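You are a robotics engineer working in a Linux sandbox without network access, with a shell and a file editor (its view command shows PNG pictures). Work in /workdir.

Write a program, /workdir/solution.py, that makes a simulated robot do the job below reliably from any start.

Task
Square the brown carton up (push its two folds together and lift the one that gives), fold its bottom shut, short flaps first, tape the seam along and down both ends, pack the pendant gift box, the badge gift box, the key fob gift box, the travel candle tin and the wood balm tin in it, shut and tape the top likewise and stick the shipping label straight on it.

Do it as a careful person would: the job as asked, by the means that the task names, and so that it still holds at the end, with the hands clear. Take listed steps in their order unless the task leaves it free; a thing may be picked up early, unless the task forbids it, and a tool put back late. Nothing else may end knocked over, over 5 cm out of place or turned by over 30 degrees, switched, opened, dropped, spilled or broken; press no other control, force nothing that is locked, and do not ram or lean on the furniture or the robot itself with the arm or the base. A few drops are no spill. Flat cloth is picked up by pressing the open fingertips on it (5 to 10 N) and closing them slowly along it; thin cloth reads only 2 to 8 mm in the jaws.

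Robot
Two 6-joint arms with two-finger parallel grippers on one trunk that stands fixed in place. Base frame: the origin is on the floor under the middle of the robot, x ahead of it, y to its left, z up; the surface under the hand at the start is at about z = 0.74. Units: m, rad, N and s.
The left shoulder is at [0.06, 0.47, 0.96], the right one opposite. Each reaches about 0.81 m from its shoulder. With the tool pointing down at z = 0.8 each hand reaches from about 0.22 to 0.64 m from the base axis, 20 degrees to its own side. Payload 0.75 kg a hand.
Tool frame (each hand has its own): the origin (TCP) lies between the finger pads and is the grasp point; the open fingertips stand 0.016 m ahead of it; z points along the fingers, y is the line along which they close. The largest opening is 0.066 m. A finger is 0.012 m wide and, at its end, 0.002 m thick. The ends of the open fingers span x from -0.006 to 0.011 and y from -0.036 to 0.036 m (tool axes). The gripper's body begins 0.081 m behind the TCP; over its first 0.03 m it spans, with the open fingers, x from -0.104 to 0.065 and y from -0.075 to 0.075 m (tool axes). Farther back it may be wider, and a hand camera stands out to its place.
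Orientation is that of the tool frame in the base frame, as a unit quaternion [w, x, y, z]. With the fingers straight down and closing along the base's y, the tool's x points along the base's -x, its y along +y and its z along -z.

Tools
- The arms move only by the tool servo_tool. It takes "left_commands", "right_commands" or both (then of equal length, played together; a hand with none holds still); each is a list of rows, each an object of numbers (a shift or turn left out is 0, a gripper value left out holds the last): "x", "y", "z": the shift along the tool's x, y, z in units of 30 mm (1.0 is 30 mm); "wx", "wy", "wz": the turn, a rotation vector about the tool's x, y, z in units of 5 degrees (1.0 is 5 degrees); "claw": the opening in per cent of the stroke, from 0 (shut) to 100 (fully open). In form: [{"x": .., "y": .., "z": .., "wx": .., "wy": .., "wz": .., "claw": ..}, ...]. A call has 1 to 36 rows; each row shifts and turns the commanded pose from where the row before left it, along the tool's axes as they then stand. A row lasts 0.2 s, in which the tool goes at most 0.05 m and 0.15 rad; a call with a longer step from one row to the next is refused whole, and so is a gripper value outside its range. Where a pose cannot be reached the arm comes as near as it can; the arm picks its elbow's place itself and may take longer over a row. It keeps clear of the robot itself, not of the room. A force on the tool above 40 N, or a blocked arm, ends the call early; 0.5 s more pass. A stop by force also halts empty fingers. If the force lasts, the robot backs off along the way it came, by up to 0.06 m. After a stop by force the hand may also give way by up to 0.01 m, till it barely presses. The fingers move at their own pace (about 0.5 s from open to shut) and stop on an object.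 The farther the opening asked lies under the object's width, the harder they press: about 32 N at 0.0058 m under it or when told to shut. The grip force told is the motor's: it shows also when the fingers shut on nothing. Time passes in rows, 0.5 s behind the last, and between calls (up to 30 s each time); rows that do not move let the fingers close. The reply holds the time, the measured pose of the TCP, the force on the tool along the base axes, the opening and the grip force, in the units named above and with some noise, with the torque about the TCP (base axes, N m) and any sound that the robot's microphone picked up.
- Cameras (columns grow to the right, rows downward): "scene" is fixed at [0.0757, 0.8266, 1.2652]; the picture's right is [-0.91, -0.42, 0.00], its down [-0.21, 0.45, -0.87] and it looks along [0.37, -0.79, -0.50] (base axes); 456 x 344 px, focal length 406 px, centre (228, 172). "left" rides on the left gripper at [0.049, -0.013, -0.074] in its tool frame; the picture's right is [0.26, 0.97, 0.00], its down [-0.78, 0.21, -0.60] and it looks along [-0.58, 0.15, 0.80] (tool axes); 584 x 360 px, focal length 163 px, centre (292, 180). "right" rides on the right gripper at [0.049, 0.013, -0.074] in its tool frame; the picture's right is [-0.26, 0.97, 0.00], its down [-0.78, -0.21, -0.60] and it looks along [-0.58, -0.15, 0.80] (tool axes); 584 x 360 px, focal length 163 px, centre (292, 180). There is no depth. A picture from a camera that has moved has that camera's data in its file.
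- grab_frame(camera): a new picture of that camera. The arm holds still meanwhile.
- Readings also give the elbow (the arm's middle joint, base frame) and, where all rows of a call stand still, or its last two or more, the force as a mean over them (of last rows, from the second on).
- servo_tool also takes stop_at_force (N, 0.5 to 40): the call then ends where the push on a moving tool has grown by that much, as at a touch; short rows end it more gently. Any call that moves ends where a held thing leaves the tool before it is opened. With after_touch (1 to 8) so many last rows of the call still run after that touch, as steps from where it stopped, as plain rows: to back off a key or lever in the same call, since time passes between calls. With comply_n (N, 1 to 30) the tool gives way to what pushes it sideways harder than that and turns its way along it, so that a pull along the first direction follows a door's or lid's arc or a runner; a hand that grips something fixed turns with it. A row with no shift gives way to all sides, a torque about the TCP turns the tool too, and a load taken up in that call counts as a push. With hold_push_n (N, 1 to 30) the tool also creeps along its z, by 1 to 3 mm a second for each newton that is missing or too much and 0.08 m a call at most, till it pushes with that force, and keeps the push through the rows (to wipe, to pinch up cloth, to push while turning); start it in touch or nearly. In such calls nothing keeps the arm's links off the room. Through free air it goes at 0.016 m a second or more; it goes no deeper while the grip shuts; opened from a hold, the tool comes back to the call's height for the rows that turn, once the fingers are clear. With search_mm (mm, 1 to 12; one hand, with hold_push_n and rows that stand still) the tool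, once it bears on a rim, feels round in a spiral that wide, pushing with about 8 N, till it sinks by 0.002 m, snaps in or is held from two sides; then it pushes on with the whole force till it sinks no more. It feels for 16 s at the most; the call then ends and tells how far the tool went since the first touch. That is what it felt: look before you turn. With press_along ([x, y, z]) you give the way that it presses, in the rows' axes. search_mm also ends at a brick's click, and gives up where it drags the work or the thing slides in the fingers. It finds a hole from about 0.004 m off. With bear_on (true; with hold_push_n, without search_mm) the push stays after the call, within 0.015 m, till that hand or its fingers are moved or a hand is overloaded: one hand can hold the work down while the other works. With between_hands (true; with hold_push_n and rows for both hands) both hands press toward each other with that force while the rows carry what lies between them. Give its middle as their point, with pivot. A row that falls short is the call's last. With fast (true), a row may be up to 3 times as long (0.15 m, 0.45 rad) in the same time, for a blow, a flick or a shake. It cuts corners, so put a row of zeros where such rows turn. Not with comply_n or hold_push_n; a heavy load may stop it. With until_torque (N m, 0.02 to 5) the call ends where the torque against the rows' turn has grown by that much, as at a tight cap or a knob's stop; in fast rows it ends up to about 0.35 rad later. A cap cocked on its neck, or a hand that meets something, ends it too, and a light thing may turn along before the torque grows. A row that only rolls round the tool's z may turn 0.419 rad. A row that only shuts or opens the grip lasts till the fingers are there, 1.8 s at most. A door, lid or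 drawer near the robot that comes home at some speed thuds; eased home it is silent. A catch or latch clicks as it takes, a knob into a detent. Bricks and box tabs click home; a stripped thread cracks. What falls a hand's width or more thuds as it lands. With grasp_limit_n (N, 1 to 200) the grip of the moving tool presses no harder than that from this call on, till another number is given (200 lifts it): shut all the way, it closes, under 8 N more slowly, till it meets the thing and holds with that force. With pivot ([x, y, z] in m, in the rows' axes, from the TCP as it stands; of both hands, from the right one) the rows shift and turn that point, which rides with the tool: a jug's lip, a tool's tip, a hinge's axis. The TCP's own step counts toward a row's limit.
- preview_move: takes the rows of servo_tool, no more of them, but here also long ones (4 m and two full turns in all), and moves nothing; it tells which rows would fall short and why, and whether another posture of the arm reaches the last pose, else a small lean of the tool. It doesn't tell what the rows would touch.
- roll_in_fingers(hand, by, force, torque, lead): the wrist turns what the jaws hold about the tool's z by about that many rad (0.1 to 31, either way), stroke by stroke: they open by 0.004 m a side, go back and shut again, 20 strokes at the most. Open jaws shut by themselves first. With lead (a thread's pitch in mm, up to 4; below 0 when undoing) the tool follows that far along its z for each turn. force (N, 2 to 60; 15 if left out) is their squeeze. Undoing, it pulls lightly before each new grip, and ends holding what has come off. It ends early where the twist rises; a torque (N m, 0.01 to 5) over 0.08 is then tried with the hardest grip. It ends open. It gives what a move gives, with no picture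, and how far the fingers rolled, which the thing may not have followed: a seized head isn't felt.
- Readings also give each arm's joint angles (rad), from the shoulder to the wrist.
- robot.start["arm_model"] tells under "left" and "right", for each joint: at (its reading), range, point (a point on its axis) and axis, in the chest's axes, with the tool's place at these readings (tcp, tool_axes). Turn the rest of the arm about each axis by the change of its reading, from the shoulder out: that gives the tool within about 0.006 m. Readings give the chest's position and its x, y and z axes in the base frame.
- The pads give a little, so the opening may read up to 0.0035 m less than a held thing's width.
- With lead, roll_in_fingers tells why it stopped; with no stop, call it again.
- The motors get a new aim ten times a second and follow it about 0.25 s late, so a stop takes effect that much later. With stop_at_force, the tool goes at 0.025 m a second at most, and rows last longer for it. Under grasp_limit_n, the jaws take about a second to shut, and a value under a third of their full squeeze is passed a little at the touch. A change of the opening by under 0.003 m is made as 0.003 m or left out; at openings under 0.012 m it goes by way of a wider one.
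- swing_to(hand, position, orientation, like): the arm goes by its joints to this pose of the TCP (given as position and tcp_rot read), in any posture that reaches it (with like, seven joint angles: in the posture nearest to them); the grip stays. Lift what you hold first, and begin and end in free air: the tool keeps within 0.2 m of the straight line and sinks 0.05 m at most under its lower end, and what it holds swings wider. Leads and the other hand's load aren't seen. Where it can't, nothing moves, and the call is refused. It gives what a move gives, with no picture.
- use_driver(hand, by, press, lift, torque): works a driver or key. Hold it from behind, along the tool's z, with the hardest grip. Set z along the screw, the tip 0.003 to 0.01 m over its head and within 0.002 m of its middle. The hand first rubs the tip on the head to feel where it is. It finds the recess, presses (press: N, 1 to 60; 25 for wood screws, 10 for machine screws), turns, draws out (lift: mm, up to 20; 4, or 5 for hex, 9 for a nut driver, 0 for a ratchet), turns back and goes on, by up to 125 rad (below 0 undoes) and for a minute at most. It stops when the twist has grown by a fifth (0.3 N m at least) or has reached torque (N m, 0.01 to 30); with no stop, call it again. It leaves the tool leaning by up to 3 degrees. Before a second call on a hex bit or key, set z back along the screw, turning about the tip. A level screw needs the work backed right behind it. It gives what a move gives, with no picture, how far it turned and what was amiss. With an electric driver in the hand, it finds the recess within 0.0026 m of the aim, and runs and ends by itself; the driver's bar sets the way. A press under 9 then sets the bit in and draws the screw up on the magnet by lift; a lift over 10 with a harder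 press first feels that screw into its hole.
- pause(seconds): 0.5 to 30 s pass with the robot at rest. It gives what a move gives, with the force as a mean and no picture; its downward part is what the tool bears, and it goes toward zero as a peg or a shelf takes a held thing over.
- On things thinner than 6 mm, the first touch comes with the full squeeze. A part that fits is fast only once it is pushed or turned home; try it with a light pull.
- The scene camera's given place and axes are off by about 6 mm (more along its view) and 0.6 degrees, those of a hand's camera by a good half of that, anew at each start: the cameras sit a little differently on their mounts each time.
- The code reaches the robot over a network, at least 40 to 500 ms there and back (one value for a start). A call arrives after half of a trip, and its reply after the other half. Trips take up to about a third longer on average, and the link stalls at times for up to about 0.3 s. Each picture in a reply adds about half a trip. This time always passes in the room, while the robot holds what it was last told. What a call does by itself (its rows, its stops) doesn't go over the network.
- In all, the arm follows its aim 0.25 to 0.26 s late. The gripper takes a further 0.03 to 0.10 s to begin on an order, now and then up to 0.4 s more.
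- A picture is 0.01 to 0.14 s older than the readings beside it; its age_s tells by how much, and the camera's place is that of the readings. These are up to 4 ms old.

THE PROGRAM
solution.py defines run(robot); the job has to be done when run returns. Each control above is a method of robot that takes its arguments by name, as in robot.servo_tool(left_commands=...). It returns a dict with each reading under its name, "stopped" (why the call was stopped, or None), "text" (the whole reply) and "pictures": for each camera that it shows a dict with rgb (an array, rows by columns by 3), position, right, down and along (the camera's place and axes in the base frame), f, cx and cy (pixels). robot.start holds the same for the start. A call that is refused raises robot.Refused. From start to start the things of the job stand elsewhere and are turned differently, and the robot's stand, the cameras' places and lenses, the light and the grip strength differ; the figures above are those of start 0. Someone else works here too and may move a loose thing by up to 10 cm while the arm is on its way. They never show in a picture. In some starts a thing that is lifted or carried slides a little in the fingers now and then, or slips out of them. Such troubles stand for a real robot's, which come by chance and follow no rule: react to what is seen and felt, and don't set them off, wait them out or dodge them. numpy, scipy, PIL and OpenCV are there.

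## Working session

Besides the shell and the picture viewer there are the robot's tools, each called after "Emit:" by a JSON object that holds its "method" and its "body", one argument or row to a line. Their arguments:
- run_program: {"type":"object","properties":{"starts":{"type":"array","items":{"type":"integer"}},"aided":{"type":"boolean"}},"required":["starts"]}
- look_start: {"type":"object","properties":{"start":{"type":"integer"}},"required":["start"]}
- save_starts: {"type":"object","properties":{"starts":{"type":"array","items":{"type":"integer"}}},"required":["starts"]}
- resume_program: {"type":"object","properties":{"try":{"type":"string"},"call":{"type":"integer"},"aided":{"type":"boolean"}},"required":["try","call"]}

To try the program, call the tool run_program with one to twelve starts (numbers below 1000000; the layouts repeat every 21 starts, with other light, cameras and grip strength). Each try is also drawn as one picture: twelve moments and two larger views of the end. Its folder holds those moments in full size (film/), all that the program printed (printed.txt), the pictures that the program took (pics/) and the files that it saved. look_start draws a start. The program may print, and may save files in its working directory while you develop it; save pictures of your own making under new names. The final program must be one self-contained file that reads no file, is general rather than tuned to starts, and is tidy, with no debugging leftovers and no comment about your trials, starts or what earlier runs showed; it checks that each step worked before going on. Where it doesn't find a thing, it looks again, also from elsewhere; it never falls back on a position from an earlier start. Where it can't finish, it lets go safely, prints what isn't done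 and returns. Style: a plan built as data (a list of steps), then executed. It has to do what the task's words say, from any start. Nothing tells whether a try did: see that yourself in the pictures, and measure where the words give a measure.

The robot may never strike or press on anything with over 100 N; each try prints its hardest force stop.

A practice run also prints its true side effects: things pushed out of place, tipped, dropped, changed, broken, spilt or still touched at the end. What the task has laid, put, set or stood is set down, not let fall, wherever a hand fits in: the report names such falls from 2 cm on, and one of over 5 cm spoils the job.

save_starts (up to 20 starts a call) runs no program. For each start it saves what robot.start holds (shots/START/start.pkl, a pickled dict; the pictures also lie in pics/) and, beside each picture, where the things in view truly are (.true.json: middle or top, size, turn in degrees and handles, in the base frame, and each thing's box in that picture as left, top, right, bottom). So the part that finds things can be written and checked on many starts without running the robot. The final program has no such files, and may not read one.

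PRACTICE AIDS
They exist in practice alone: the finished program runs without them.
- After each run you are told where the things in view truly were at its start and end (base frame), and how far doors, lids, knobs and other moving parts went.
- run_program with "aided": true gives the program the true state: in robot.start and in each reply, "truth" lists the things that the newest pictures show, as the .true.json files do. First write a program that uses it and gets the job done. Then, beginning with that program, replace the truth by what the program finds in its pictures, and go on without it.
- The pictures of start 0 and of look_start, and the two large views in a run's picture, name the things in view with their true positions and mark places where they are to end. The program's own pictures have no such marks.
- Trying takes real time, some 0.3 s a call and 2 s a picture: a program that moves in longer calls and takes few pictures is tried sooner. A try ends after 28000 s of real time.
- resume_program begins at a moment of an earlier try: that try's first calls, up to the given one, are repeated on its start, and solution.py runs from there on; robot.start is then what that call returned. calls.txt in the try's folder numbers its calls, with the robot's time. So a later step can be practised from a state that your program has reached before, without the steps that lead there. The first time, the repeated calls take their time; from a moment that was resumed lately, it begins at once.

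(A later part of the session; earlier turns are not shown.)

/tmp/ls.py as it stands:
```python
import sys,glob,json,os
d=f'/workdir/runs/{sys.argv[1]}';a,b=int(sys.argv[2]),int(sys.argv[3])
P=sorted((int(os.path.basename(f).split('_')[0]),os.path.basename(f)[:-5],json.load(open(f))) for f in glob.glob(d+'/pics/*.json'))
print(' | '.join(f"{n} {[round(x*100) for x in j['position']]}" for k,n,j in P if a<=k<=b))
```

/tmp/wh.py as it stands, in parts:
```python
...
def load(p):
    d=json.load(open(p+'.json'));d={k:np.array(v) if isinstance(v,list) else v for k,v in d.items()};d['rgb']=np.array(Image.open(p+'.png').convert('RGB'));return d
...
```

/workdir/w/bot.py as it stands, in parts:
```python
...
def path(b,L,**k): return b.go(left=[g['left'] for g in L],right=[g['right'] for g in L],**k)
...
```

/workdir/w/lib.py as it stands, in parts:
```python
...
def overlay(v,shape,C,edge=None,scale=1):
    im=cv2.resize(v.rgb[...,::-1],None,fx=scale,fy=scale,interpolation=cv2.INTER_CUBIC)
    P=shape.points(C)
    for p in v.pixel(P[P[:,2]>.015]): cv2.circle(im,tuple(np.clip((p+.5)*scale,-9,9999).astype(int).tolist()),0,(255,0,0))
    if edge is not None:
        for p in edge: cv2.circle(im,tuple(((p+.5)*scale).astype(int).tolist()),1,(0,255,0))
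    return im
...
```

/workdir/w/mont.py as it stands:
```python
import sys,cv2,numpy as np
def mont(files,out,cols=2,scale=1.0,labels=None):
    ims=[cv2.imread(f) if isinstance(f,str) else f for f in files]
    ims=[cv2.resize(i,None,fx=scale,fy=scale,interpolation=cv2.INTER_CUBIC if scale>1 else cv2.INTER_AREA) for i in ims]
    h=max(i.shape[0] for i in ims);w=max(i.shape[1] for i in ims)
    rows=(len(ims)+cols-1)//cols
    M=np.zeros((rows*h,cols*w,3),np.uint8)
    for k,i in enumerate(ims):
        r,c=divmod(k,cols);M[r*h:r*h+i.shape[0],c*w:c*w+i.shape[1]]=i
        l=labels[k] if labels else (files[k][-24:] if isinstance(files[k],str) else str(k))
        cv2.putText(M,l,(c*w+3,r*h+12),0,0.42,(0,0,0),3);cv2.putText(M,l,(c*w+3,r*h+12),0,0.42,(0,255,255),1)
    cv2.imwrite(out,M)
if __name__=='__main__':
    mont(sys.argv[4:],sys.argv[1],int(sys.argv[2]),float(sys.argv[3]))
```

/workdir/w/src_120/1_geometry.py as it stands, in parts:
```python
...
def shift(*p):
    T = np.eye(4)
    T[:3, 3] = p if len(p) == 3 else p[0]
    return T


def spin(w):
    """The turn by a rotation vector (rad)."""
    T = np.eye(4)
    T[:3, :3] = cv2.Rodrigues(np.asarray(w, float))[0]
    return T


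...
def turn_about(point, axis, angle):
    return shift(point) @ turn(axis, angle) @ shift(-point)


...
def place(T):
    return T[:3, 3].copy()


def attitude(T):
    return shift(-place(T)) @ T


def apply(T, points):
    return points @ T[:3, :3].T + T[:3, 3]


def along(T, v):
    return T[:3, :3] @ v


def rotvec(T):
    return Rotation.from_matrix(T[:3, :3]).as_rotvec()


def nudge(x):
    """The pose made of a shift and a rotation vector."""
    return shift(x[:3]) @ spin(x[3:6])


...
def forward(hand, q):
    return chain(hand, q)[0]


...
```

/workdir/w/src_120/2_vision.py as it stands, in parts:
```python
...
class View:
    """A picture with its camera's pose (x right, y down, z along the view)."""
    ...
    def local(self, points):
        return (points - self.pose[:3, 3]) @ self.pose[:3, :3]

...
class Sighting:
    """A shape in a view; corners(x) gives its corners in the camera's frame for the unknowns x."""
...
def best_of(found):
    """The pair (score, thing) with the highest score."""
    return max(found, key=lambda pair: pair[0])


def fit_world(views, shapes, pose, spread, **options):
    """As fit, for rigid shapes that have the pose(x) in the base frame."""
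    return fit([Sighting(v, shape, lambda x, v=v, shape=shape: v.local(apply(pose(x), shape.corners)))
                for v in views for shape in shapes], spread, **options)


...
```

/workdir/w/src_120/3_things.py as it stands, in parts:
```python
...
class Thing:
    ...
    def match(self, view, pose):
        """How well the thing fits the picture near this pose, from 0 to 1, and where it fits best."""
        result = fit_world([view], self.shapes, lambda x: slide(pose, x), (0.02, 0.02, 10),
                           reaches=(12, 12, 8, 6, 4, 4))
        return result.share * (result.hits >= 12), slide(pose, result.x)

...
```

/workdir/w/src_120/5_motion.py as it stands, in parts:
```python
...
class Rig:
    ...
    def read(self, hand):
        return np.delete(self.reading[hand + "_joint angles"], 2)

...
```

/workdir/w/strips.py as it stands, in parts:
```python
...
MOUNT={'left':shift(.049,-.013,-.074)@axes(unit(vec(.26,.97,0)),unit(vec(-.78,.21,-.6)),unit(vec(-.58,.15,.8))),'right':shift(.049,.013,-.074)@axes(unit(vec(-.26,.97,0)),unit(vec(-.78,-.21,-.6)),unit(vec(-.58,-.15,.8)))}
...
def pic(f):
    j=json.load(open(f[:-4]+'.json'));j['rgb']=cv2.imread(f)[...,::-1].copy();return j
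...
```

View /workdir/w/a.png

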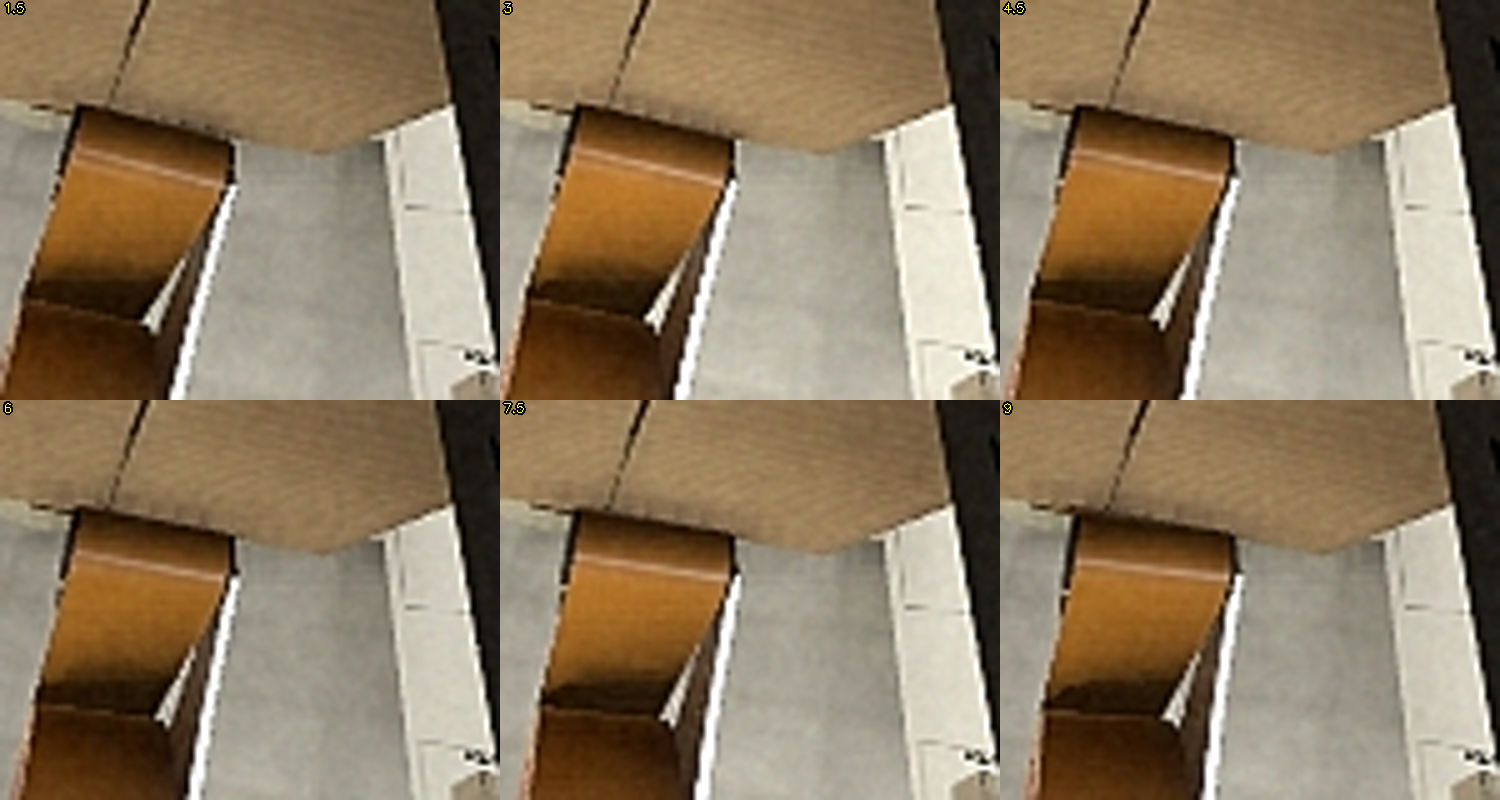

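```bash
cd /workdir && cat w/src/2_vision* | sed -n 1,260p; cat w/strips.py | head -50
```

```text
# ---------------------------------------------------------------- vision

def ramp(a, low, high):
    return np.clip((a - low) / (high - low), 0, 1)


def hue(middle, width, low, high):
    def likeness(u, v, _):
        return ramp(np.hypot(u, v), low, high) * ramp(-abs(wrap(heading((u, v)) - middle)), -width - 10, -width)

    return likeness


# How much a pixel looks like each material, from u = log(red / green), v = log(green / blue)
# and its brightness, all taken against the table's colour.
COLOURS = {
    "card": lambda u, v, b: ramp(0.62 * u + 0.78 * v, 0.09, 0.19) * ramp(v - 0.55 * u, -0.02, 0.04),
    "dark": lambda u, v, b: ramp(-b, -0.62, -0.3),
    "slate": lambda u, v, b: ramp(-v, 0.06, 0.13) * ramp(-b, -0.85, -0.6),
    "white": lambda u, v, b: ramp(-v, 0.03, 0.08) * ramp(b, 0.7, 1.1),
    "paper": lambda u, v, b: ramp(-v, 0.02, 0.065) * ramp(b, 0.45, 0.7),
    "red": lambda u, v, b: ramp(u - abs(v), 0.15, 0.4),
    "orange": hue(58, 14, 0.3, 0.5),
    "yellow": hue(86, 10, 0.2, 0.55),
    "green": hue(130, 28, 0.08, 0.3),
    "teal": hue(190, 15, 0.15, 0.5),
    "purple": hue(290, 14, 0.2, 0.5),
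    "pink": hue(328, 16, 0.12, 0.32),
}
TABLE_TINT = vec(0, 0.05, 0.21)  # how far its log colours lie below red, for a picture too bright to show that


class View:
    """A picture with its camera's pose (x right, y down, z along the view)."""

    def __init__(self, picture, white=None):
        self.rgb = picture["rgb"]
        self.height, self.width = self.rgb.shape[:2]
        self.told = shift(picture["position"]) @ axes(picture["right"], picture["down"], picture["along"])
        self.pose = self.told
        self.focal = picture["f"]
        self.centre = vec(picture["cx"], picture["cy"]) - 0.5
        logs = np.log(cv2.GaussianBlur(self.rgb.astype(np.float32), (0, 0), 0.7) + 6)
        self.white = self.table_colour(logs) if white is None else white
        burnt_out = ramp(logs[..., 0], *np.log((252, 259)))
        logs -= self.white
        self.u, self.v = logs[..., 0] - logs[..., 1], logs[..., 1] - logs[..., 2]
        self.u += burnt_out * (self.v < 0) * np.clip(3 * self.u, 0, 0.2)  # pink loses its red first
        self.bright = np.exp(logs.max(2))
        self.maps = {}

    def table_colour(self, logs):
        spots = self.on_plane(self.pixels(), TABLE)
        logs = logs[(abs(spots[..., 0] - 0.465) < 0.195) & (abs(spots[..., 1]) < 0.45)]
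        logs = logs[logs.mean(1) > np.log(70)]
        logs = logs[logs.sum(1) >= np.percentile(logs.sum(1), 55)]
        hues = logs[:, :2] - logs[:, 1:]
        mode = np.median(hues, 0)
        for _ in range(5):
            near = norm(hues - mode, axis=1) < 0.05
            mode = hues[near].mean(0)
        colour = np.median(logs[near], 0)
        overexposed = colour[0] > np.log(256)
        return np.minimum(colour, colour[0] - TABLE_TINT) if overexposed else colour

    def pixels(self):
        return np.dstack(np.meshgrid(np.arange(self.width), np.arange(self.height))).astype(float)

    def on_plane(self, pixels, z):
        rays = np.concatenate([(pixels - self.centre) / self.focal, np.ones(pixels.shape[:-1] + (1,))], -1)
        rays = rays @ self.pose[:3, :3].T
        return place(self.pose) + rays * ((z - self.pose[2, 3]) / np.minimum(rays[..., 2:], -1e-6))

    def local(self, points):
        return (points - self.pose[:3, 3]) @ self.pose[:3, :3]

    def pixel(self, local):
        return self.centre + self.focal * local[..., :2] / np.maximum(local[..., 2:], 1e-3)

    def colour(self, name):
        """A map from 0 to 1; not a number where the robot hides the view."""
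        if name not in self.maps:
            likeness = COLOURS[name](self.u, self.v, self.bright)
            if name not in ("dark", "slate", "white", "paper", "red"):
                likeness = np.where(self.bright < 0.385, np.nan, likeness)
            self.maps[name] = likeness.astype(np.float32)
        return self.maps[name]


def sample(image, pixels):
    pixels = np.clip(pixels, -9, 9999).astype(np.float32)
    return cv2.remap(image, pixels, None, cv2.INTER_LINEAR, borderMode=cv2.BORDER_CONSTANT, borderValue=np.nan)


CUBE_EDGES = [(i, i | bit) for i in range(8) for bit in (1, 2, 4) if not i & bit]


def block(xs, ys, zs):
    return np.array([[x, y, z] for x in xs for y in ys for z in zs], float)


def box(xs, ys, zs):
    return block(xs, ys, zs), CUBE_EDGES


def prism(outline, zs):
    corners, n = np.array([(x, y, z) for z in zs for x, y in outline]), len(outline)
    rims = [(k + i, k + (i + 1) % n) for k in range(0, len(corners), n) for i in range(n)]
    return corners, rims + [(i, i + n) for i in range(len(corners) - n)]


def drum(x, y, radius, zs):
    return prism([(x + radius * cos(a), y + radius * sin(a)) for a in range(0, 360, 12)], zs)


class Shape:
    """Convex parts of one colour, with points spread along their edges."""

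    def __init__(self, colour, parts, step=0.006):
        self.colour = colour
        self.corners = np.vstack([corners for corners, _ in parts])
        spots, first = [], 0
        for number, (corners, edges) in enumerate(parts):
            for i, j in edges:
                n = max(1, int(norm(corners[i] - corners[j]) / step))
                spots += [(first + i, first + j, number, (k + 0.5) / n) for k in range(n)]
            first += len(corners)
        spots = np.array(spots)
        self.i, self.j, self.part = spots[:, :3].astype(int).T
        self.t = spots[:, 3:]
        self.owner = np.concatenate([[n] * len(corners) for n, (corners, _) in enumerate(parts)])

    def points(self, corners, which=slice(None)):
        return corners[self.i[which]] * (1 - self.t[which]) + corners[self.j[which]] * self.t[which]

    def draw(self, view, corners):
        mask, points = np.zeros((view.height, view.width), np.uint8), self.points(corners)
        for n in range(self.owner[-1] + 1):
            part = np.vstack([points[self.part == n], corners[self.owner == n]])
            part = part[part[:, 2] > 0.015]
            if len(part) > 2:
                cv2.fillConvexPoly(mask, cv2.convexHull(np.round(view.pixel(part) * 8).astype(np.int32)), 1, shift=3)
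        return mask.astype(np.float32)


@dataclass
class Sighting:
    """A shape in a view; corners(x) gives its corners in the camera's frame for the unknowns x."""
    view: View
    shape: Shape
    corners: callable

    def match(self, x, reach):
        """Look for the colour's edge within `reach` pixels of each point of the outline."""
        view, shape, corners = self.view, self.shape, self.corners(x)
        points = shape.points(corners)
        pixels = view.pixel(points)
        run = view.pixel(points + (corners[shape.j] - corners[shape.i]) * 1e-3) - pixels
        normals = np.c_[run[:, 1], -run[:, 0]] / (norm(run, axis=1)[:, None] + 1e-12)
        sides = sample(shape.draw(view, corners), np.stack([pixels + 1.6 * normals, pixels - 1.6 * normals], 1))
        which = np.where((points[:, 2] > 0.03) & (abs(sides[:, 0] - sides[:, 1]) > 0.6))[0]
        self.which, self.normals, self.edge, self.visible = which, normals[which], pixels[which], 0
        if not len(which):
            return
        normals = normals[which] * np.sign(sides[which, 1] - sides[which, 0])[:, None]
        steps = np.arange(-reach - 4, reach + 5)
        profile = sample(view.colour(shape.colour), pixels[which, None] + normals[:, None] * steps[:, None])
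        windows = np.lib.stride_tricks.sliding_window_view(profile, 9, 1)
        drop = np.nan_to_num(windows @ vec(1, 1, 1, 1, 0, -1, -1, -1, -1) / 4, nan=-1)
        best, rows = (drop - 0.25 * abs(steps[4:-4]) / reach).argmax(1), np.arange(len(which))
        w, found = windows[rows, best], drop[rows, best] > 0.45
        fine = (w[:, 1:8].sum(1) - 3.5 * (w[:, 0] + w[:, 8])) / np.maximum(w[:, 0] - w[:, 8], 0.3)
        self.which, self.normals = which[found], normals[found]
        self.edge = (pixels[which] + normals * (best - reach + fine)[:, None])[found]
        self.visible = int((~np.isnan(windows[:, reach]).any(1)).sum())

    def misses(self, x):
        pixels = self.view.pixel(self.shape.points(self.corners(x), self.which))
        return ((pixels - self.edge) * self.normals).sum(1)


@dataclass
class Fit:
    x: np.ndarray
    spread: np.ndarray
    hits: int
    share: float


def fit(sightings, spread, reaches=(24, 24, 16, 10, 6, 4, 4), x=None):
    """The unknowns that lay the outlines on the pictures' edges; each is 0 give or take its spread."""
    spread = np.asarray(spread, float)
    x = np.zeros(len(spread)) if x is None else x

    def misses(x):
        return np.concatenate([s.misses(x) for s in sightings])

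    for reach in reaches:
        for s in sightings:
            s.match(x, reach)
        r, width = misses(x), max(reach / 4, 1.2)
        slopes = np.column_stack([(misses(x + 1e-3 * step) - r) / 1e-3 for step in np.diag(spread)])
        for _ in range(3):
            weighted = slopes.T / (2 * width * (1 + (r / width) ** 2)) ** 2
            normal = weighted @ slopes + np.eye(len(x))
            x = x - spread * np.linalg.solve(normal, weighted @ r + x / spread)
            r = misses(x)
    hits = int((abs(r) < 2).sum())
    return Fit(x, spread * np.sqrt(np.diag(inv(normal))), hits, hits / max(sum(s.visible for s in sightings), 1))


def best_of(found):
    """The pair (score, thing) with the highest score."""
    return max(found, key=lambda pair: pair[0])


def fit_world(views, shapes, pose, spread, **options):
    """As fit, for rigid shapes that have the pose(x) in the base frame."""
    return fit([Sighting(v, shape, lambda x, v=v, shape=shape: v.local(apply(pose(x), shape.corners)))
                for v in views for shape in shapes], spread, **options)


def spot(views, shapes, height, yaws):
    """A rough pose for shapes that lie on the table: where they cover the most of their colours."""
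    cell = 0.005
    xs, ys = np.arange(0.15, 0.8, cell), np.arange(-0.6, 0.6, cell)
    scores = np.zeros((len(yaws), len(xs), len(ys)), np.float32)
    for shape in shapes:
        z = TABLE + height + shape.corners[:, 2].mean()
        ground = np.dstack([*np.meshgrid(xs, ys, indexing="ij"), np.full(scores.shape[1:], z)])
        votes = np.zeros(scores.shape[1:], np.float32)
        for view in views:
            local = view.local(ground)
            votes += np.nan_to_num(sample(view.colour(shape.colour), view.pixel(local)) - 0.25) * (local[..., 2] > 0.05)
        for score, yaw in zip(scores, yaws):
            corners, patch = apply(turn(Z, yaw), shape.corners)[:, 1::-1] / cell + 50, np.zeros((101, 101), np.float32)
            for n in range(shape.owner[-1] + 1):
                cv2.fillConvexPoly(patch, cv2.convexHull(np.round(corners[shape.owner == n]).astype(np.int32)), 1)
            score += cv2.filter2D(votes, -1, patch / patch.sum(), borderType=cv2.BORDER_CONSTANT)
    k, i, j = np.unravel_index(scores.argmax(), scores.shape)
    return shift(xs[i], ys[j], TABLE + height) @ turn(Z, yaws[k])
"""strips.py RUN [starts]: rectified end walls of every tape check; prints how far the strip reaches down (mm) and its offset"""
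exec(open('/workdir/w/lib.py').read())
import json
from multiprocessing import Pool
MOUNT={'left':shift(.049,-.013,-.074)@axes(unit(vec(.26,.97,0)),unit(vec(-.78,.21,-.6)),unit(vec(-.58,.15,.8))),'right':shift(.049,.013,-.074)@axes(unit(vec(-.26,.97,0)),unit(vec(-.78,-.21,-.6)),unit(vec(-.58,-.15,.8)))}
for M_ in MOUNT.values(): M_[:3,:3]=Rotation.from_matrix(M_[:3,:3]).as_matrix()
def pic(f):
    j=json.load(open(f[:-4]+'.json'));j['rgb']=cv2.imread(f)[...,::-1].copy();return j
def one(d):
    P=sorted((int(os.path.basename(f).split('_')[0]),os.path.basename(f).split('_')[1][:-5],json.load(open(f)),f[:-5]+'.png') for f in glob.glob(d+'/pics/*.json'))
    E=[(a,b) for a,b in zip(P,P[1:]) if a[1]=='left' and b[1]=='right' and b[0]==a[0]+1 and a[2]['position'][0]<.3 and a[2]['position'][1]<.12 and abs(b[2]['position'][0]-.5)<.12 and b[2]['position'][1]<-.15]
    out=[]
    for pair in E:
        bottom=pair[0][2]['position'][2]>1.0
        for p,s in zip(pair,(1,-1)):
            v=View(pic(p[3]),View(pic(f'{d}/pics/000_{p[1]}.png')).white)
            c=Carton(level(.41,-.085,STANDING if bottom else SEATED,47+90),90,{(e,w):(90 if e==1 or not bottom else 0) for e in(1,-1) for w in range(4)})
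            way=pointing(vec(0,-.4,-1),-Z) if s==1 else pointing(vec(.5,.5,-1),-Z)
            cam=tip(vec(0,.16 if s==1 else -.17,.1),way).moved(c.deck()).pose@MOUNT[p[1]];v.pose=cam
            K=c.corners();best=max((fit([Sighting(v,CARTON,lambda x:apply(nudge(x),v.local(K)))],(.008,.008,.008,.04,.04,.04),reaches=r) for r in((24,16,10,6,4,4),(12,8,6,4,4))),key=lambda f:f.share)
            v.pose=cam@inv(nudge(best.x))
            T=c.deck()@shift(0,s*END,TOP)@axes(-s*X,Z,s*Y)
            us,ws=np.arange(-.06,.06,.001),-np.arange(-.006,.08,.001);U,W=np.meshgrid(us,ws);uv=v.pixel(v.local(apply(T,np.dstack([U,W,0*U]))))
            m=sample(v.v,uv)+sample(v.u,uv);base=np.nanmedian(np.c_[m[14:,:12],m[14:,-12:]]);hot=(m-base)>.15
            col=hot[:,50:70].mean(1)>.5;depth=int(np.min(np.where(~col[16:])[0],initial=69))+10
            row=np.where(hot[22:34].mean(0)>.5)[0]
            im=cv2.remap((255*(v.rgb[...,::-1]/255.)**.7).astype(np.uint8),*np.moveaxis(uv.astype(np.float32),2,0),cv2.INTER_LINEAR);im[56,::4]=(255,0,0)
            ch=[];dk=[]
            for sp in DOWN_THE_ENDS:
                if sp.along_seam*s>0:
                    px=v.pixel(v.local(apply(c.deck(),sp.point()+block((-.045,-.012,.012,.045),(0,),(0,)))))[None];cc=np.array([sample(i_,px)[0] for i_ in(v.u,v.v,np.log(v.bright))]);ch.append(norm(cc[:,1:3].mean(1)-cc[:,::3].mean(1)));dk.append(cc[2].min())
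            depth=f'{depth}/{np.min(ch):.2f}'+(f'/dark{np.min(dk):.1f}' if np.min(dk)<-1 else '')
            out.append((d.split('start')[-1],p[0],'B' if bottom else 'T',s,depth,(int(row.min())-60,int(row.max())-60) if len(row) else None,round(best.share,2),im))
    return out
dirs=sorted(glob.glob(f'/workdir/runs/{sys.argv[1]}_*'),key=lambda d:int(d.split('start')[-1]))
if len(sys.argv)>2: dirs=[d for d in dirs if d.split('start')[-1] in sys.argv[2:]]
R=Pool(6).map(one,dirs)
for r in R: print(r[0][0] if r else '-',' | '.join(f'{x[2]}{"last" if x[3]==1 else "first"} {x[4]} {x[5]}'+(f' q{x[6]}' if x[6]<.7 else '') for x in r))
A=[x for r in R for x in r];mont([x[-1] for x in A],'/workdir/w/a.png',10,1.25,[f'{x[0]} {x[2]}{x[3]} {x[4]}' for x in A])
```

```bash
cd /workdir && cat w/src/4_calibration*; sed -n 105,125p w/src/3_things*; cat runs/120_start195/pics/706_right.json; python3 /tmp/ls.py 120_start195 600 650
```

```text
# ---------------------------------------------------------------- calibration

@dataclass
class Calibration:
    """What the joint readings and the cameras' told poses are off by."""
    offset: dict = field(default_factory=lambda: {hand: np.zeros(6) for hand in HANDS})
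    mount: dict = field(default_factory=lambda: {name: np.eye(4) for name in HANDS + ("scene",)})

    SPREAD = 2 * ([0.03, 0.01, 0.01, 0.07, 0.03, 0.07] + [0.004] * 3 + [0.005] * 3) + [0.008] * 3 + [0.01] * 3

    @classmethod
    def of(cls, x):
        return cls({"left": x[:6], "right": x[12:18]},
                   {"left": nudge(x[6:12]), "right": nudge(x[18:24]), "scene": nudge(x[24:30])})

    def tool(self, view):
        return forward(view.camera, view.joints + self.offset[view.camera])

    def in_tool(self, view):
        return view.in_tool @ self.mount[view.camera]

    def pose(self, view):
        if view.camera == "scene":
            return view.told @ self.mount["scene"]
        return self.tool(view) @ self.in_tool(view)


def calibrate(views):
    """Fit the arms' and cameras' errors to pictures of the flat carton and the open fingers."""
    rough, cache = spot(views, [FLAT], 0, FLAT_YAWS), {}

    def state(x):
        if x.tobytes() not in cache:
            cache.clear()
            cache[x.tobytes()] = Calibration.of(x), apply(slide(rough, x[30:]), FLAT.corners)
        return cache[x.tobytes()]

    def carton_in(view):
        return Sighting(view, FLAT, lambda x: apply(inv(state(x)[0].pose(view)), state(x)[1]))

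    def fingers_in(view):
        return Sighting(view, OPEN_FINGERS, lambda x: apply(inv(state(x)[0].in_tool(view)), OPEN_FINGERS.corners))

    sightings = [carton_in(v) for v in views] + [fingers_in(v) for v in views if v.camera != "scene"]
    result = fit(sightings, Calibration.SPREAD + [0.03, 0.03, 6], reaches=(40, 40, 30, 20, 12, 8, 5, 4, 4))
    if result.share < 0.75:
        raise Trouble("the pictures of the flat carton do not agree")
    return Calibration.of(result.x), flat_carton(slide(rough, result.x[30:]))

    """A tin is known by the coloured disc on its lid."""
    disc = Shape(colour, [drum(0, 0, radius - 0.0027, (height / 2,))], 0.004)
    return Thing(name, [disc], height / 2, range(1), 2 * radius, 20)


PENDANT = gift_box("pendant gift box", "teal", 0.06, 0.045, 0.026)
BADGE = gift_box("badge gift box", "yellow", 0.052, 0.052, 0.032)
KEY_FOB = gift_box("key fob gift box", "purple", 0.075, 0.046, 0.022)
CANDLE = tin("travel candle tin", "pink", 0.025, 0.038)
BALM = tin("wood balm tin", "green", 0.0225, 0.024)

# The tape gun's frame lies in the middle of its handle: x toward the roller, y toward the roll.
HANDLE_SECTION = vec((0.01, -0.012), (0.01, 0.012), (0.006, 0.016), (-0.006, 0.016))
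HANDLE = prism(np.vstack([HANDLE_SECTION, -HANDLE_SECTION]), (-0.058, 0.07))
HUB = vec(0.129, 0.026, 0)
HANDLE_AND_HUB = Shape("red", [(np.roll(HANDLE[0], 1, 1), HANDLE[1]), drum(*HUB[:2], 0.0365, (0.0245,))], 0.003)
TAPE_ROLL = Shape("orange", [drum(*HUB[:2], 0.053, (-0.024, 0.024))])
GUN = Thing("red tape gun", [HANDLE_AND_HUB, TAPE_ROLL], 0.029, range(-180, 180, 6))
ROLLER, ROLLER_RADIUS = vec(0.2335, -0.032, 0), 0.013
GUN_WEIGHT, GUN_BALANCE = 4.5, vec(0.115, 0.015, 0)

{"position": [0.4098, -0.1986, 1.0635], "right": [-0.5498, 0.8214, 0.1518], "down": [0.0754, -0.1322, 0.9884], "along": [0.8319, 0.5549, 0.0108], "f": 162.8, "cx": 292.0, "cy": 180.0, "age_s": 0.037}625_left [30, 18, 112] | 626_right [30, -28, 112] | 627_scene [2, 81, 116] | 634_right [41, -31, 94] | 641_right [40, -30, 85] | 644_right [49, -39, 99] | 649_right [56, -35, 89]
```

```bash
cd /workdir && OMP_NUM_THREADS=1 python3 w/strips.py 120 2>&1 | cut -c1-200; sed -n 70,140p w/dev.py | cut -c1-260
```

```text
189 Blast 68/0.59 (-28, 22) | Bfirst 59/0.25 (-25, 23) | Tlast 79/0.44 (-22, 27) | Tfirst 79/0.28 (-21, 27)
190 Blast 68/0.50 (-27, 23) | Bfirst 59/0.23 (-24, 23) | Tlast 79/0.44 (-22, 27) | Tfirst 79/0.24 (-21, 27)
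191 Blast 69/0.66 (-27, 22) | Bfirst 58/0.24 (-24, 23) | Tlast 79/0.51 (-23, 25) | Tfirst 79/0.23 (-21, 26)
192 Blast 68/0.50 (-28, 22) | Bfirst 59/0.26 (-25, 23) | Tlast 79/0.44 (-22, 28) | Tfirst 79/0.27 (-21, 27)
195 Blast 67/0.51 (-27, 22) | Bfirst 60/0.25 (-25, 24)
201 Blast 67/0.45 (-26, 23) | Bfirst 59/0.25 (-25, 23) | Tlast 79/0.41 (-21, 27) | Tfirst 79/0.27 (-21, 27)
207 Blast 67/0.49 (-27, 22) | Bfirst 59/0.24 (-25, 22) | Tlast 79/0.44 (-22, 27) | Tfirst 79/0.29/dark-1.0 (-21, 27)
210 Blast 67/0.60 (-27, 22) | Bfirst 59/0.26 (-24, 24) | Tlast 79/0.47 (-22, 27) | Tfirst 79/0.28 (-21, 27)
211 Blast 68/0.48 (-27, 23) | Bfirst 59/0.24 (-24, 24) | Tlast 79/0.41 (-22, 27) | Tfirst 79/0.25 (-21, 27)
212 Blast 69/0.62 (-27, 23) | Bfirst 58/0.26 (-25, 23) | Tlast 79/0.50 (-23, 27) | Tfirst 79/0.22 (-21, 27)
213 Blast 68/0.53 (-28, 22) | Bfirst 59/0.27 (-25, 23) | Tlast 79/0.45 (-22, 27) | Tfirst 79/0.27 (-21, 27)
222 Blast 67/0.49 (-27, 23) | Bfirst 59/0.25 (-25, 23) | Tlast 42/0.11 (-21, 27) | Tfirst 79/0.27 (-21, 27)
    if not t or t['n']<job.rig.robot.n: print('     not seen');return
    c=np.array(t['centre']);tool=job.rig.tool(hand)
    print(' I',thing.name[:5],'t',t['tilt'],I(apply(inv(Carton(job.true,90).deck()),c)) if hasattr(job,'true') else '',end='')
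def checkpoint(job,name):
    r=job.rig;spy=r.robot;r.robot=None;rd=r.reading;r.reading={k:v for k,v in rd.items() if k.startswith(HANDS)}
    d={k:v for k,v in vars(job).items()}
    pickle.dump((spy.n,pack(d)),open(f'state_{name}.pkl','wb'));r.robot=spy
def pack(o):
    if isinstance(o,dict): return {k:pack(v) for k,v in o.items()}
    if isinstance(o,(list,tuple)): return type(o)(pack(v) for v in o)
    if type(o).__name__ in globals() and hasattr(o,'__dict__') and not isinstance(o,type): return {'__c':type(o).__name__,**pack(vars(o))}
    return o
def unpack(o):
    if isinstance(o,dict):
        d={k:unpack(v) for k,v in o.items() if k!='__c'}
        if '__c' not in o: return d
        x=object.__new__(globals()[o['__c']]);vars(x).update(d);return x
    if isinstance(o,(list,tuple)): return type(o)(unpack(v) for v in o)
    return o
def run(robot):
    if STATE:
        n,d=pickle.loads(zlib.decompress(base64.b64decode(STATE)));job=object.__new__(Job);vars(job).update(FRESH());vars(job).update(unpack(d));job.rig.robot=Spy(robot,n)
    else: job=Job(Spy(robot))
    try:
        for number,step in list(enumerate(PLAN))[FIRST:LAST+1]:
            if not carry_out(job,*step): print('GAVE UP');break
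            print(f' [{number}]',end='');checkpoint(job,number+1)
            if AFTER and number in (1,2,3,8,14,15,19): truth(job)
        if 'extra' in globals(): extra(job)
    except Exception as e: print('FAILED at call',job.rig.robot.n,type(e).__name__,e,[f'{f.name}:{f.lineno}' for f in traceback.extract_tb(e.__traceback__)[1:]]);truth(job,'scene')
    pickle.dump(job.rig.robot.log,open('log.pkl','wb'));pickle.dump(VIEWS,open('views.pkl','wb'))
def failed(job,e):
    print('   FAILED at call',job.rig.robot.n,[f'{f.name}:{f.lineno}' for f in traceback.extract_tb(e.__traceback__)[1:]]);truth(job,'scene')
def FRESH(): return dict(put_back={},places={},gun_in_tool=None,gun_home=None)
AFTER=True

def lab(job,*cams,tag=''):
    r=job.rig
    for c in cams: r.look(c)
    t,f=r.robot.T.get('shipping label'),r.robot.T.get('label feeder')
    print('   L',r.robot.n,tag,*([I(t['centre']),'yaw',t['yaw'],'tilt',t['tilt'],'size',I(t['size']),'z',I(t['foot_top_z'])] if t and t['n']>r.robot.n-len(cams) else ['unseen']),'feeder',*([I(f['centre']),f['yaw']] if f else []),'tip',I(apply(r.tool('left'),TI
```

View /workdir/w/a.png

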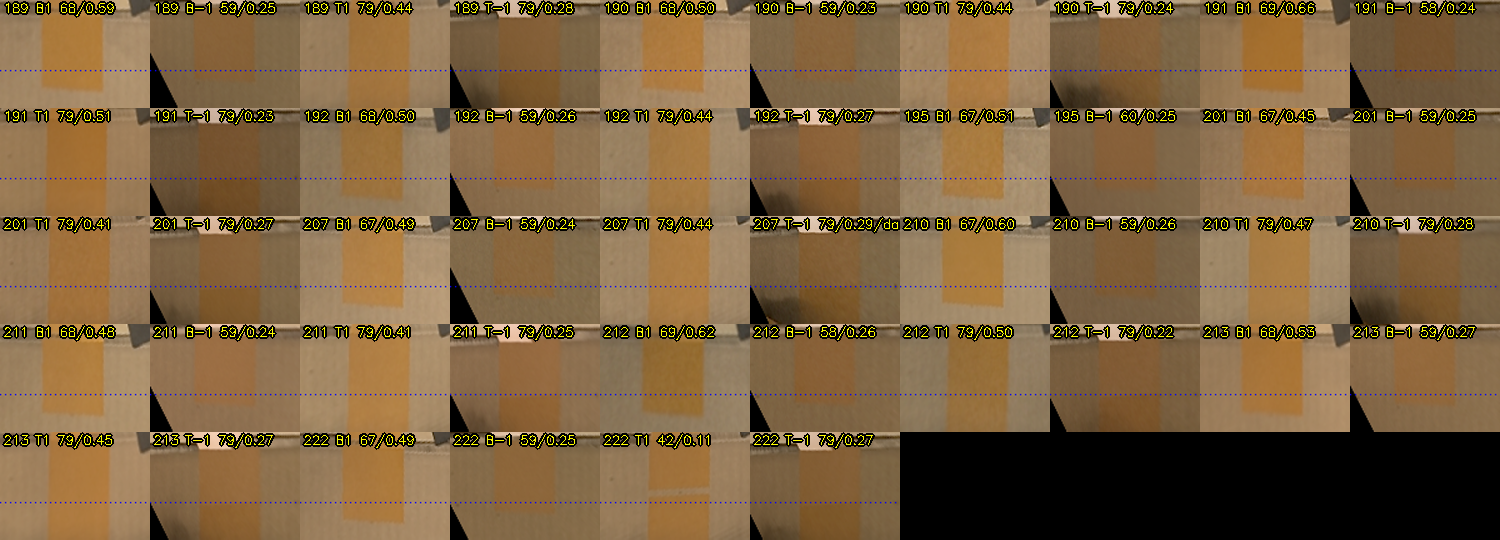

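```bash
cd /workdir && cat w/dabs.py | cut -c1-250; cat w/lib.py | head -20; ls -d runs/11[789]_*; python3 - <<'E'
import pickle
L=pickle.load(open('/workdir/runs/119_start65/log.pkl','rb'))
e=[e for e in L if e['w']>4 and 'red tape gun' in e['truth']][30]
print(e['truth'].keys());print(e['truth']['red tape gun']);print(e['truth'].get('brown carton'))
E
```

```text
exec(open('/workdir/w/lib.py').read())
for d in sorted(sum([glob.glob(f'/workdir/runs/{r}*') for r in sys.argv[1:]],[])):
    if not os.path.exists(d+'/log.pkl'): continue
    L=[e for e in pickle.load(open(d+'/log.pkl','rb')) if e['h']=='right' and e['w']>4];o=[];k=0
    for a,b in zip(L,L[1:]):
        if norm(a['push'][:2])>.5 and norm(b['push'])<.5:
            m=place(forward('right',a['got']))-place(forward('right',a['q']));o.append('%.0f/f%.0f'%((44,25,7,5,25,44)[k%6]-m[2]*1e3,norm(a['push'])));k+=1
            if k%6==0: o.append('|')
    print(os.path.basename(d),*o)
import glob,pickle,time,sys,os
for f in sorted(glob.glob('/workdir/w/src/*.py')): exec(compile(open(f).read(),f,'exec'))
np.set_printoptions(suppress=True,linewidth=200,precision=2)
sys.path.insert(0,'/workdir/w')
from mont import mont
def j6(q): return np.array([q[i] for i in(0,1,3,4,5,6)])
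def mkview(pic,cam,white,joints=None):
    v=View(pic,white);v.camera=cam
    if cam!='scene': v.joints=inverse(cam,v.told@inv(MOUNT[cam]),joints) if 0 else joints;v.in_tool=inv(forward(cam,joints))@v.told
    return v
def overlay(v,shape,C,edge=None,scale=1):
    im=cv2.resize(v.rgb[...,::-1],None,fx=scale,fy=scale,interpolation=cv2.INTER_CUBIC)
    P=shape.points(C)
    for p in v.pixel(P[P[:,2]>.015]): cv2.circle(im,tuple(np.clip((p+.5)*scale,-9,9999).astype(int).tolist()),0,(255,0,0))
    if edge is not None:
        for p in edge: cv2.circle(im,tuple(((p+.5)*scale).astype(int).tolist()),1,(0,255,0))
    return im
BODY=np.vstack([block((-.002,.008),(-.035,.035),(.016,)),block((-.02,.02),(-.078,.078),(-.071,-.096)),block((.04,.062),(-.03,.03),(-.071,-.091)),block((-.115,0),(-.02,.02),(-.094,-.139)),block((-.03,.03),(-.03,.03),(-.2,))])
def loadviews(run):
    out=[]
runs/117_start159
runs/117_start171
runs/118_start123
runs/118_start168
runs/118_start171
runs/118_start65
runs/119_start123
runs/119_start159
runs/119_start171
runs/119_start65
dict_keys(['brown carton', 'pendant gift box', 'badge gift box', 'key fob gift box', 'travel candle tin', 'shipping label', 'red tape gun', 'brown carton left wall', 'brown carton back wall', 'leaflet'])
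{'name': 'red tape gun', 'centre': [0.616, -0.271, 0.937], 'size': [0.307, 0.125, 0.058], 'yaw': 141.0, 'tilt': 89, 'foot_top_z': [0.795, 1.079], 'handles': [[0.667, -0.311, 1.007]]}
{'name': 'brown carton', 'centre': [0.352, -0.159, 0.866], 'size': [0.22, 0.101, 0.004], 'yaw': -39.0, 'tilt': 90, 'foot_top_z': [0.816, 0.917]}
```

```bash
cd /workdir && cat > w/lat.py <<'E'
"""lat.py RUN..: true sideways offset (mm) / lean across (deg) of the roller at each press"""
exec(open('/workdir/w/lib.py').read())
from scipy.optimize import least_squares
def truegun(t,est):
    c,h=np.array(t['centre']),np.array(t['handles'][0])
    def res(w):
        G=spin(w)@attitude(est);return np.r_[(along(G,vec(.0938,.0169,0))-(c-h))*1000,np.degrees(np.arccos(np.clip(G[2,2],-1,1)))-t['tilt'],w*2]
    return shift(h)@spin(least_squares(res,np.zeros(3)).x)@attitude(est)
if __name__=='__main__':
  for d in sorted(sum([glob.glob(f'/workdir/runs/{r}*') for r in sys.argv[1:]],[])):
    if not os.path.exists(d+'/log.pkl'): continue
    A=pickle.load(open(d+'/log.pkl','rb'));c=None;o=[];last=0
    for a,b in zip(A,A[1:]):
        c=a['truth'].get('brown carton',c)
        if a['h']=='right' and a['w']>4 and norm(a['push'])>.5 and (norm(b['push'])<.5) and 'red tape gun' in a['truth']:
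            G=truegun(a['truth']['red tape gun'],forward('right',a['got'])@inv(GRIP))
            n=vec(cos(c['yaw']+90),sin(c['yaw']+90),0);n*=np.sign(n@vec(1,1,0))
            s=(apply(G,ROLLER)-np.array(c['centre']))@n;s-=np.sign(s)*.076
            if a['n']-last>60: o.append('\n   ')
            last=a['n'];o.append('%s%.0f/%.0f'%('T' if abs(a['push'][2])>1 else '',s*1e3,np.degrees(np.arcsin(G[:3,0]@n))))
    print(os.path.basename(d),*o)
E
python3 w/lat.py 117 118 119 115 114 113 111 109 2>&1 | tail -90
```

```text
    2/1 0/0 -0/0 T-5/-1 T-1/-1 0/-1 -1/-1 -2/-1
109_start26 
    4/-0 6/1 6/-0 T2/-0 T-1/-1 -2/-1 -6/-3 -1/-2 -2/-4 -5/-5 3/-2 
    -1/-1 -0/-0 2/0 T1/-0 T-5/-1 0/1 -3/0 -4/0
109_start27 
    3/-0 1/-1 1/-1 T4/-0 T-2/-0 2/0 2/0 3/0 
    3/0 -5/-2 3/0 T3/-0 T-3/-1 1/0 1/1 -1/0
109_start28 
    3/1 5/1 3/0 T3/-0 T1/-0 1/0 1/0 1/-0 
    3/1 2/1 -0/1 T2/-0 T-1/0 -1/-0 -1/-0 -2/-0
109_start34 
    5/0 8/1 12/2 T3/0 T2/0 -0/-1 0/-1 3/1 1/-0 -1/-1 
    0/1 4/2 3/2 T-1/-0 T4/1 4/1 -0/-0 -10/-4 -6/-3 -9/-4
109_start35 
    7/1 8/1 7/1 T1/0 T3/-0 4/-1 -5/-3 -0/-2 -7/-3 -9/-4 
    2/1 0/1 0/1 T-1/-0 T0/-0 2/-1 -5/-3 -7/-3 -5/-3
109_start36 
    4/0 4/0 3/0 T-1/-0 T-1/0 -4/-1 -5/-2 -6/-2 -6/-1 -2/0 
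    1/1 -1/0 1/1 T1/-0 T1/0 -1/-1 -19/-8 -7/-2 -9/-2
109_start37 
    5/0 2/-0 6/0 T2/-0 T-3/-1 1/1 -2/0 -1/1 
    4/0 2/0 0/-0 T-1/-0 T-2/0 -0/1 -1/1 -2/1
109_start38 
    7/0 10/1 8/0 T5/-0 T-0/-1 -1/-1 -2/-1 -1/-1 0/-1 -2/-2 
    1/-0 1/0 1/0 T0/-0 T-3/-1 -5/-0 -5/0 -5/-1 -7/-1
109_start39 
    6/-0 6/0 2/-0 T-2/-1 T-2/-1 -3/-1 -3/-1 -3/-1 
    4/1 2/1 -0/0 T-5/-1 T-2/-0 -0/-0 -1/-0 -2/-0
109_start41 
    5/-0 7/0 4/-0 T-1/0 T1/0 2/1 1/1 1/1 
    -1/-0 2/1 3/1 T-1/-0 T-7/-1 -0/0 1/1 -0/1
109_start44 
    -0/-1 4/0 3/0 T-5/-1 T-3/-1 2/1 0/1 -1/0 
    1/0 1/0 0/0 T-7/-1 T-4/-0 -2/1 -3/1 -2/1
111_start25 
    2/0 -3/-1 1/-0 T1/-0 T-2/-1 2/0 -1/0 -2/-0
113_start123 
    -2/1 0/2 1/2 T-6/0 T-3/-0 1/0 1/0 1/0 
    -0/2 1/1 2/1 T-1/-0 T-2/-0 0/-0 -1/-0 -1/-0 
    -2/2 -3/2 -4/2 T-9/0 T-5/0 -3/0 -4/-0 -6/-1
114_start11 
    8/2 4/1 11/2 T8/1 T1/-1 5/-1 6/-2 5/-2 6/-2
114_start117 
    4/1 3/1 1/0 T-1/0 T1/-0 -0/-1 -4/-4 -7/-3 -4/-3 
    -1/1 -1/0 -1/-0 T2/-0 T1/-0 -1/1 -4/-0 -2/0
114_start123 
    3/1 4/1 1/0 T2/-0 T3/0 2/1 5/2 4/0 
    0/-2 -2/-1 0/-0 T-14/0 T11/5 9/2 9/2 7/1 T2/-0 T1/0 -1/1 4/2 1/2
114_start44 
    1/0 4/0 -3/-1 T-1/-1 T1/-1 3/1 2/1 2/1 
    0/-1 5/0 -0/-0 T-0/-0 T-3/-1 -3/2 -4/1 -2/2
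115_start11 
    7/1 8/1 9/2 T5/1 T6/-0 6/-2 7/-0 8/-0 
    3/-6 9/-5 12/-4 T13/-3 T10/-4 9/-4 3/-5 -2/-6
115_start123 
    6/1 8/1 6/1 T1/-0 T3/0 3/1 -1/-0 -2/-1 
    2/2 -1/1 -0/1 T-2/-0 T1/-0 0/0 3/1 -1/1
115_start129 
    4/1 3/1 6/1 T3/-0 T2/-0 2/1 1/0 1/0 
    1/1 -4/0 1/1 T-1/0 T-1/-0 -1/0 -1/0 -4/0
117_start159 
    3/-0 1/-1 5/0 T0/-0 T-1/0 -2/1 -3/1 -1/1
117_start171 
    2/1 4/1 3/1 T6/-0 T-0/-1 4/0 3/0 4/-0
118_start123 
    5/2 -1/1 4/2 T1/-0 T2/-0 5/0 6/0 5/1 
    2/2 -1/1 0/1 T-1/0 T-1/-0 2/1 1/1 -1/1 
    -1/1 -1/1 -0/1 T2/-0 T2/-0 4/1 -1/0 6/1
118_start168 
    2/-1 1/-1 3/0 T4/-0 T-2/-1 3/0 3/1 6/1 
    -3/0 4/1 1/0 T-1/0 T-5/-1 -1/0 -1/0 -1/1
118_start171 
    1/0 1/0 2/0 T-5/-1 T-1/-1 -0/-1 -0/-1 2/-0 
    -3/1 -1/1 -1/1 T0/-0 T-5/-2 -2/0 -4/-0 -4/-0
118_start65 
    2/1 2/1 1/1 T0/0 T-1/-1 -0/-0 -1/-1 -1/-1 
    0/-0 -1/-0 -1/0 T-0/-0 T1/-0 -2/1 -4/-0 -2/1 
    -3/-1 -3/-1 -2/-1 T-4/-1 T1/0 -1/1 -0/0 -3/-0
119_start123 
    5/1 2/1 3/1 6/2 T-0/0 T1/-1 1/-1 1/-1 2/-1 
    0/0 0/1 1/1 -2/0 T-6/-1 T-2/-1 -0/0 -3/0 -1/0
119_start159 
    1/-0 3/0 2/0 3/0 T0/-0 T-3/-1 -4/-0 -1/1 -1/0 
    -0/0 -2/-0 -2/-0 -0/-0 T-1/0 T-5/-1 -3/1 -3/1 -1/1
119_start171 
    2/0 2/0 -1/1 1/0 T-7/-1 T-4/-1 -4/-0 -4/0 -0/-0 
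    -3/1 -4/0 -5/-1 -2/1 T-6/-1 T-3/-1 2/0 -3/-1 -2/-0
119_start65 
    5/1 2/1 1/0 1/-0 T0/-1 T-1/-1 -2/-0 -1/0 -1/0 
    3/-1 0/-1 5/-0 2/-1 T-1/-0 T-1/0 -4/1 -3/1 -8/0
```

```bash
cd /workdir && sed -n 20,40p w/lib.py | cut -c1-220; cat > /tmp/gfit.py <<'E'
exec(open('/workdir/w/strips.py').read().split('def one')[0])
def go(d,names):
    white=View(pic(f'{d}/pics/000_right.png')).white;g=inv(GRIP);ims=[]
    for n in names:
        v=View(pic(f'{d}/pics/{n}_right.png'),white);v.pose=MOUNT['right'];found=[]
        for cock in (0,-7,7,-14,14):
            guess=g@turn_about(place(GRIP),Z,cock)
            r=fit_world([v],[HANDLE_AND_HUB],lambda x:nudge(x)@guess,(0.003,0.002,0.003,0.02,0.08,0.08),reaches=(40,30,20,12,6,4,4))
            found.append((r.share*r.hits,nudge(r.x)@guess,r))
            if cock==0 and r.share>.6: break
        s,g,r=best_of(found)
        D=GRIP@g
        print(n,len(found),'share %.2f hits %d'%(r.share,r.hits),'rot',np.degrees(rotvec(D)),'shift',(apply(D,place(GRIP))-place(GRIP))*1e3,'roller',(apply(D,ROLLER)-ROLLER)*1e3,'sp',np.degrees(r.spread[3:]))
        S=Sighting(v,HANDLE_AND_HUB,lambda x:v.local(apply(g,HANDLE_AND_HUB.corners)));S.match(None,4)
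        im=overlay(v,HANDLE_AND_HUB,v.local(apply(g,HANDLE_AND_HUB.corners)),S.edge,2)[:640,180:780];ims.append(im)
    return ims
ims=go(sys.argv[1],sys.argv[2:]);mont([ims[i] for i in (0,2,len(ims)//2+1)],'/workdir/w/a.png',3,.85,['a','b','c'])
E
python3 /tmp/gfit.py runs/120_start195 641 644 649 658 668 682 689 697 706 717 725 739 748 758 771
```

```text
    out=[]
    for d in pickle.load(open(rd(run)+'/views.pkl','rb')):
        P=d['pose'];v=View(dict(rgb=d['rgb'],position=P[:3,3],right=P[:3,0],down=P[:3,1],along=P[:3,2],f=d['focal'],cx=d['centre'][0]+.5,cy=d['centre'][1]+.5),d['white'])
        v.camera=d['camera'];v.n=d['n'];v.truth={t['name']:t for t in d['truth']};v.tool=d['tool'];v.gap=d['gap'];out.append(v)
    return out
def rectify(v,T,xs,ys,res=.0005,grid=.02,gamma=.8):
    us=np.arange(*xs,res);ws=np.arange(ys[1],ys[0],-res);U,W=np.meshgrid(us,ws)
    uv=v.pixel(v.local(apply(T,np.dstack([U,W,0*U])))).astype(np.float32)
    im=cv2.remap((255*(v.rgb[...,::-1]/255.)**gamma).astype(np.uint8),uv[...,0],uv[...,1],cv2.INTER_CUBIC)
    for u in np.arange(np.ceil(xs[0]/grid)*grid,xs[1]-res,grid):
        i=int((u-xs[0])/res);im[::5,i]=(255,0,0);cv2.putText(im,'%d'%round(u*1000),(i-12,25),0,.35,(0,0,0),1)
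    for w in np.arange(np.ceil(ys[0]/grid)*grid,ys[1],grid):
        i=min(int((ys[1]-w)/res),len(ws)-1);im[i,::5]=(255,0,0);cv2.putText(im,'%d'%round(w*1000),(0,i),0,.35,(0,0,0),1)
    return im
def rd(run):
    p=f'/workdir/runs/{run}'.rstrip('/')
    return p if os.path.isdir(p) else glob.glob(p+'*')[0]
641 1 share 0.91 hits 112 rot [ 0.08 -1.08 -0.78] shift [-0.52  1.27 -0.39] roller [-1.1  -1.23  3.03] sp [0.63 0.78 0.27]
644 1 share 0.81 hits 98 rot [-0.22  1.34 -1.01] shift [ 0.14  0.93 -0.52] roller [-0.38 -2.3  -4.69] sp [0.64 0.94 0.34]
649 1 share 0.82 hits 97 rot [-0.53  2.9  -0.4 ] shift [ 0.47  0.64 -0.08] roller [ 0.26 -0.65 -9.05] sp [0.68 0.8  0.3 ]
658 1 share 0.83 hits 100 rot [-0.87  3.35  0.69] shift [ 0.29 -0.05  0.6 ] roller [ 0.65  2.16 -9.67] sp [0.68 0.8  0.3 ]
668 1 share 0.78 hits 93 rot [-0.8   3.55  1.11] shift [ 0.19 -0.16  0.85] roller [  0.75   3.4  -10.13] sp [0.69 0.82 0.31]
682 1 share 0.82 hits 102 rot [-3.07  1.73  5.68] shift [ 0.61 -0.46  0.74] roller [ 2.95 18.   -3.63] sp [0.65 0.74 0.29]
689 1 share 0.81 hits 103 rot [-5.17  0.52  9.3 ] shift [ 1.64 -0.08  0.52] roller [ 4.41 30.46  0.34] sp [0.59 0.72 0.28]
697 1 share 0.76 hits 96 rot [-5.74  2.07 10.02] shift [3.67 0.83 0.67] roller [ 6.51 33.54 -4.45] sp [0.57 0.72 0.28]
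706 1 share 0.70 hits 81 rot [0.81 7.91 0.08] shift [5.31 0.97 1.73] roller [  4.27   1.34 -24.01] sp [0.74 1.1  0.4 ]
717 1 share 0.69 hits 81 rot [ 0.44  9.38 -0.19] shift [6.36 1.09 1.19] roller [  4.6    0.55 -29.02] sp [0.68 0.85 0.35]
725 1 share 0.77 hits 88 rot [ 0.41  8.25 -0.92] shift [5.06 1.05 2.35] roller [  3.33  -1.83 -24.22] sp [0.63 0.87 0.34]
739 1 share 0.73 hits 82 rot [ 2.29 10.46 -4.96] shift [4.46 1.55 3.68] roller [ -1.24 -13.64 -30.99] sp [0.83 1.16 0.52]
748 1 share 0.78 hits 103 rot [ 3.94 11.08 -8.1 ] shift [3.79 0.9  6.11] roller [ -5.2  -23.57 -31.76] sp [0.56 0.89 0.42]
758 1 share 0.81 hits 106 rot [ 3.83 11.34 -8.26] shift [3.35 0.83 6.79] roller [ -5.93 -24.12 -31.78] sp [0.56 0.91 0.42]
771 1 share 0.70 hits 93 rot [ 3.45 10.66 -7.6 ] shift [3.65 0.75 6.66] roller [ -4.6  -22.37 -29.51] sp [0.64 1.02 0.46]
```

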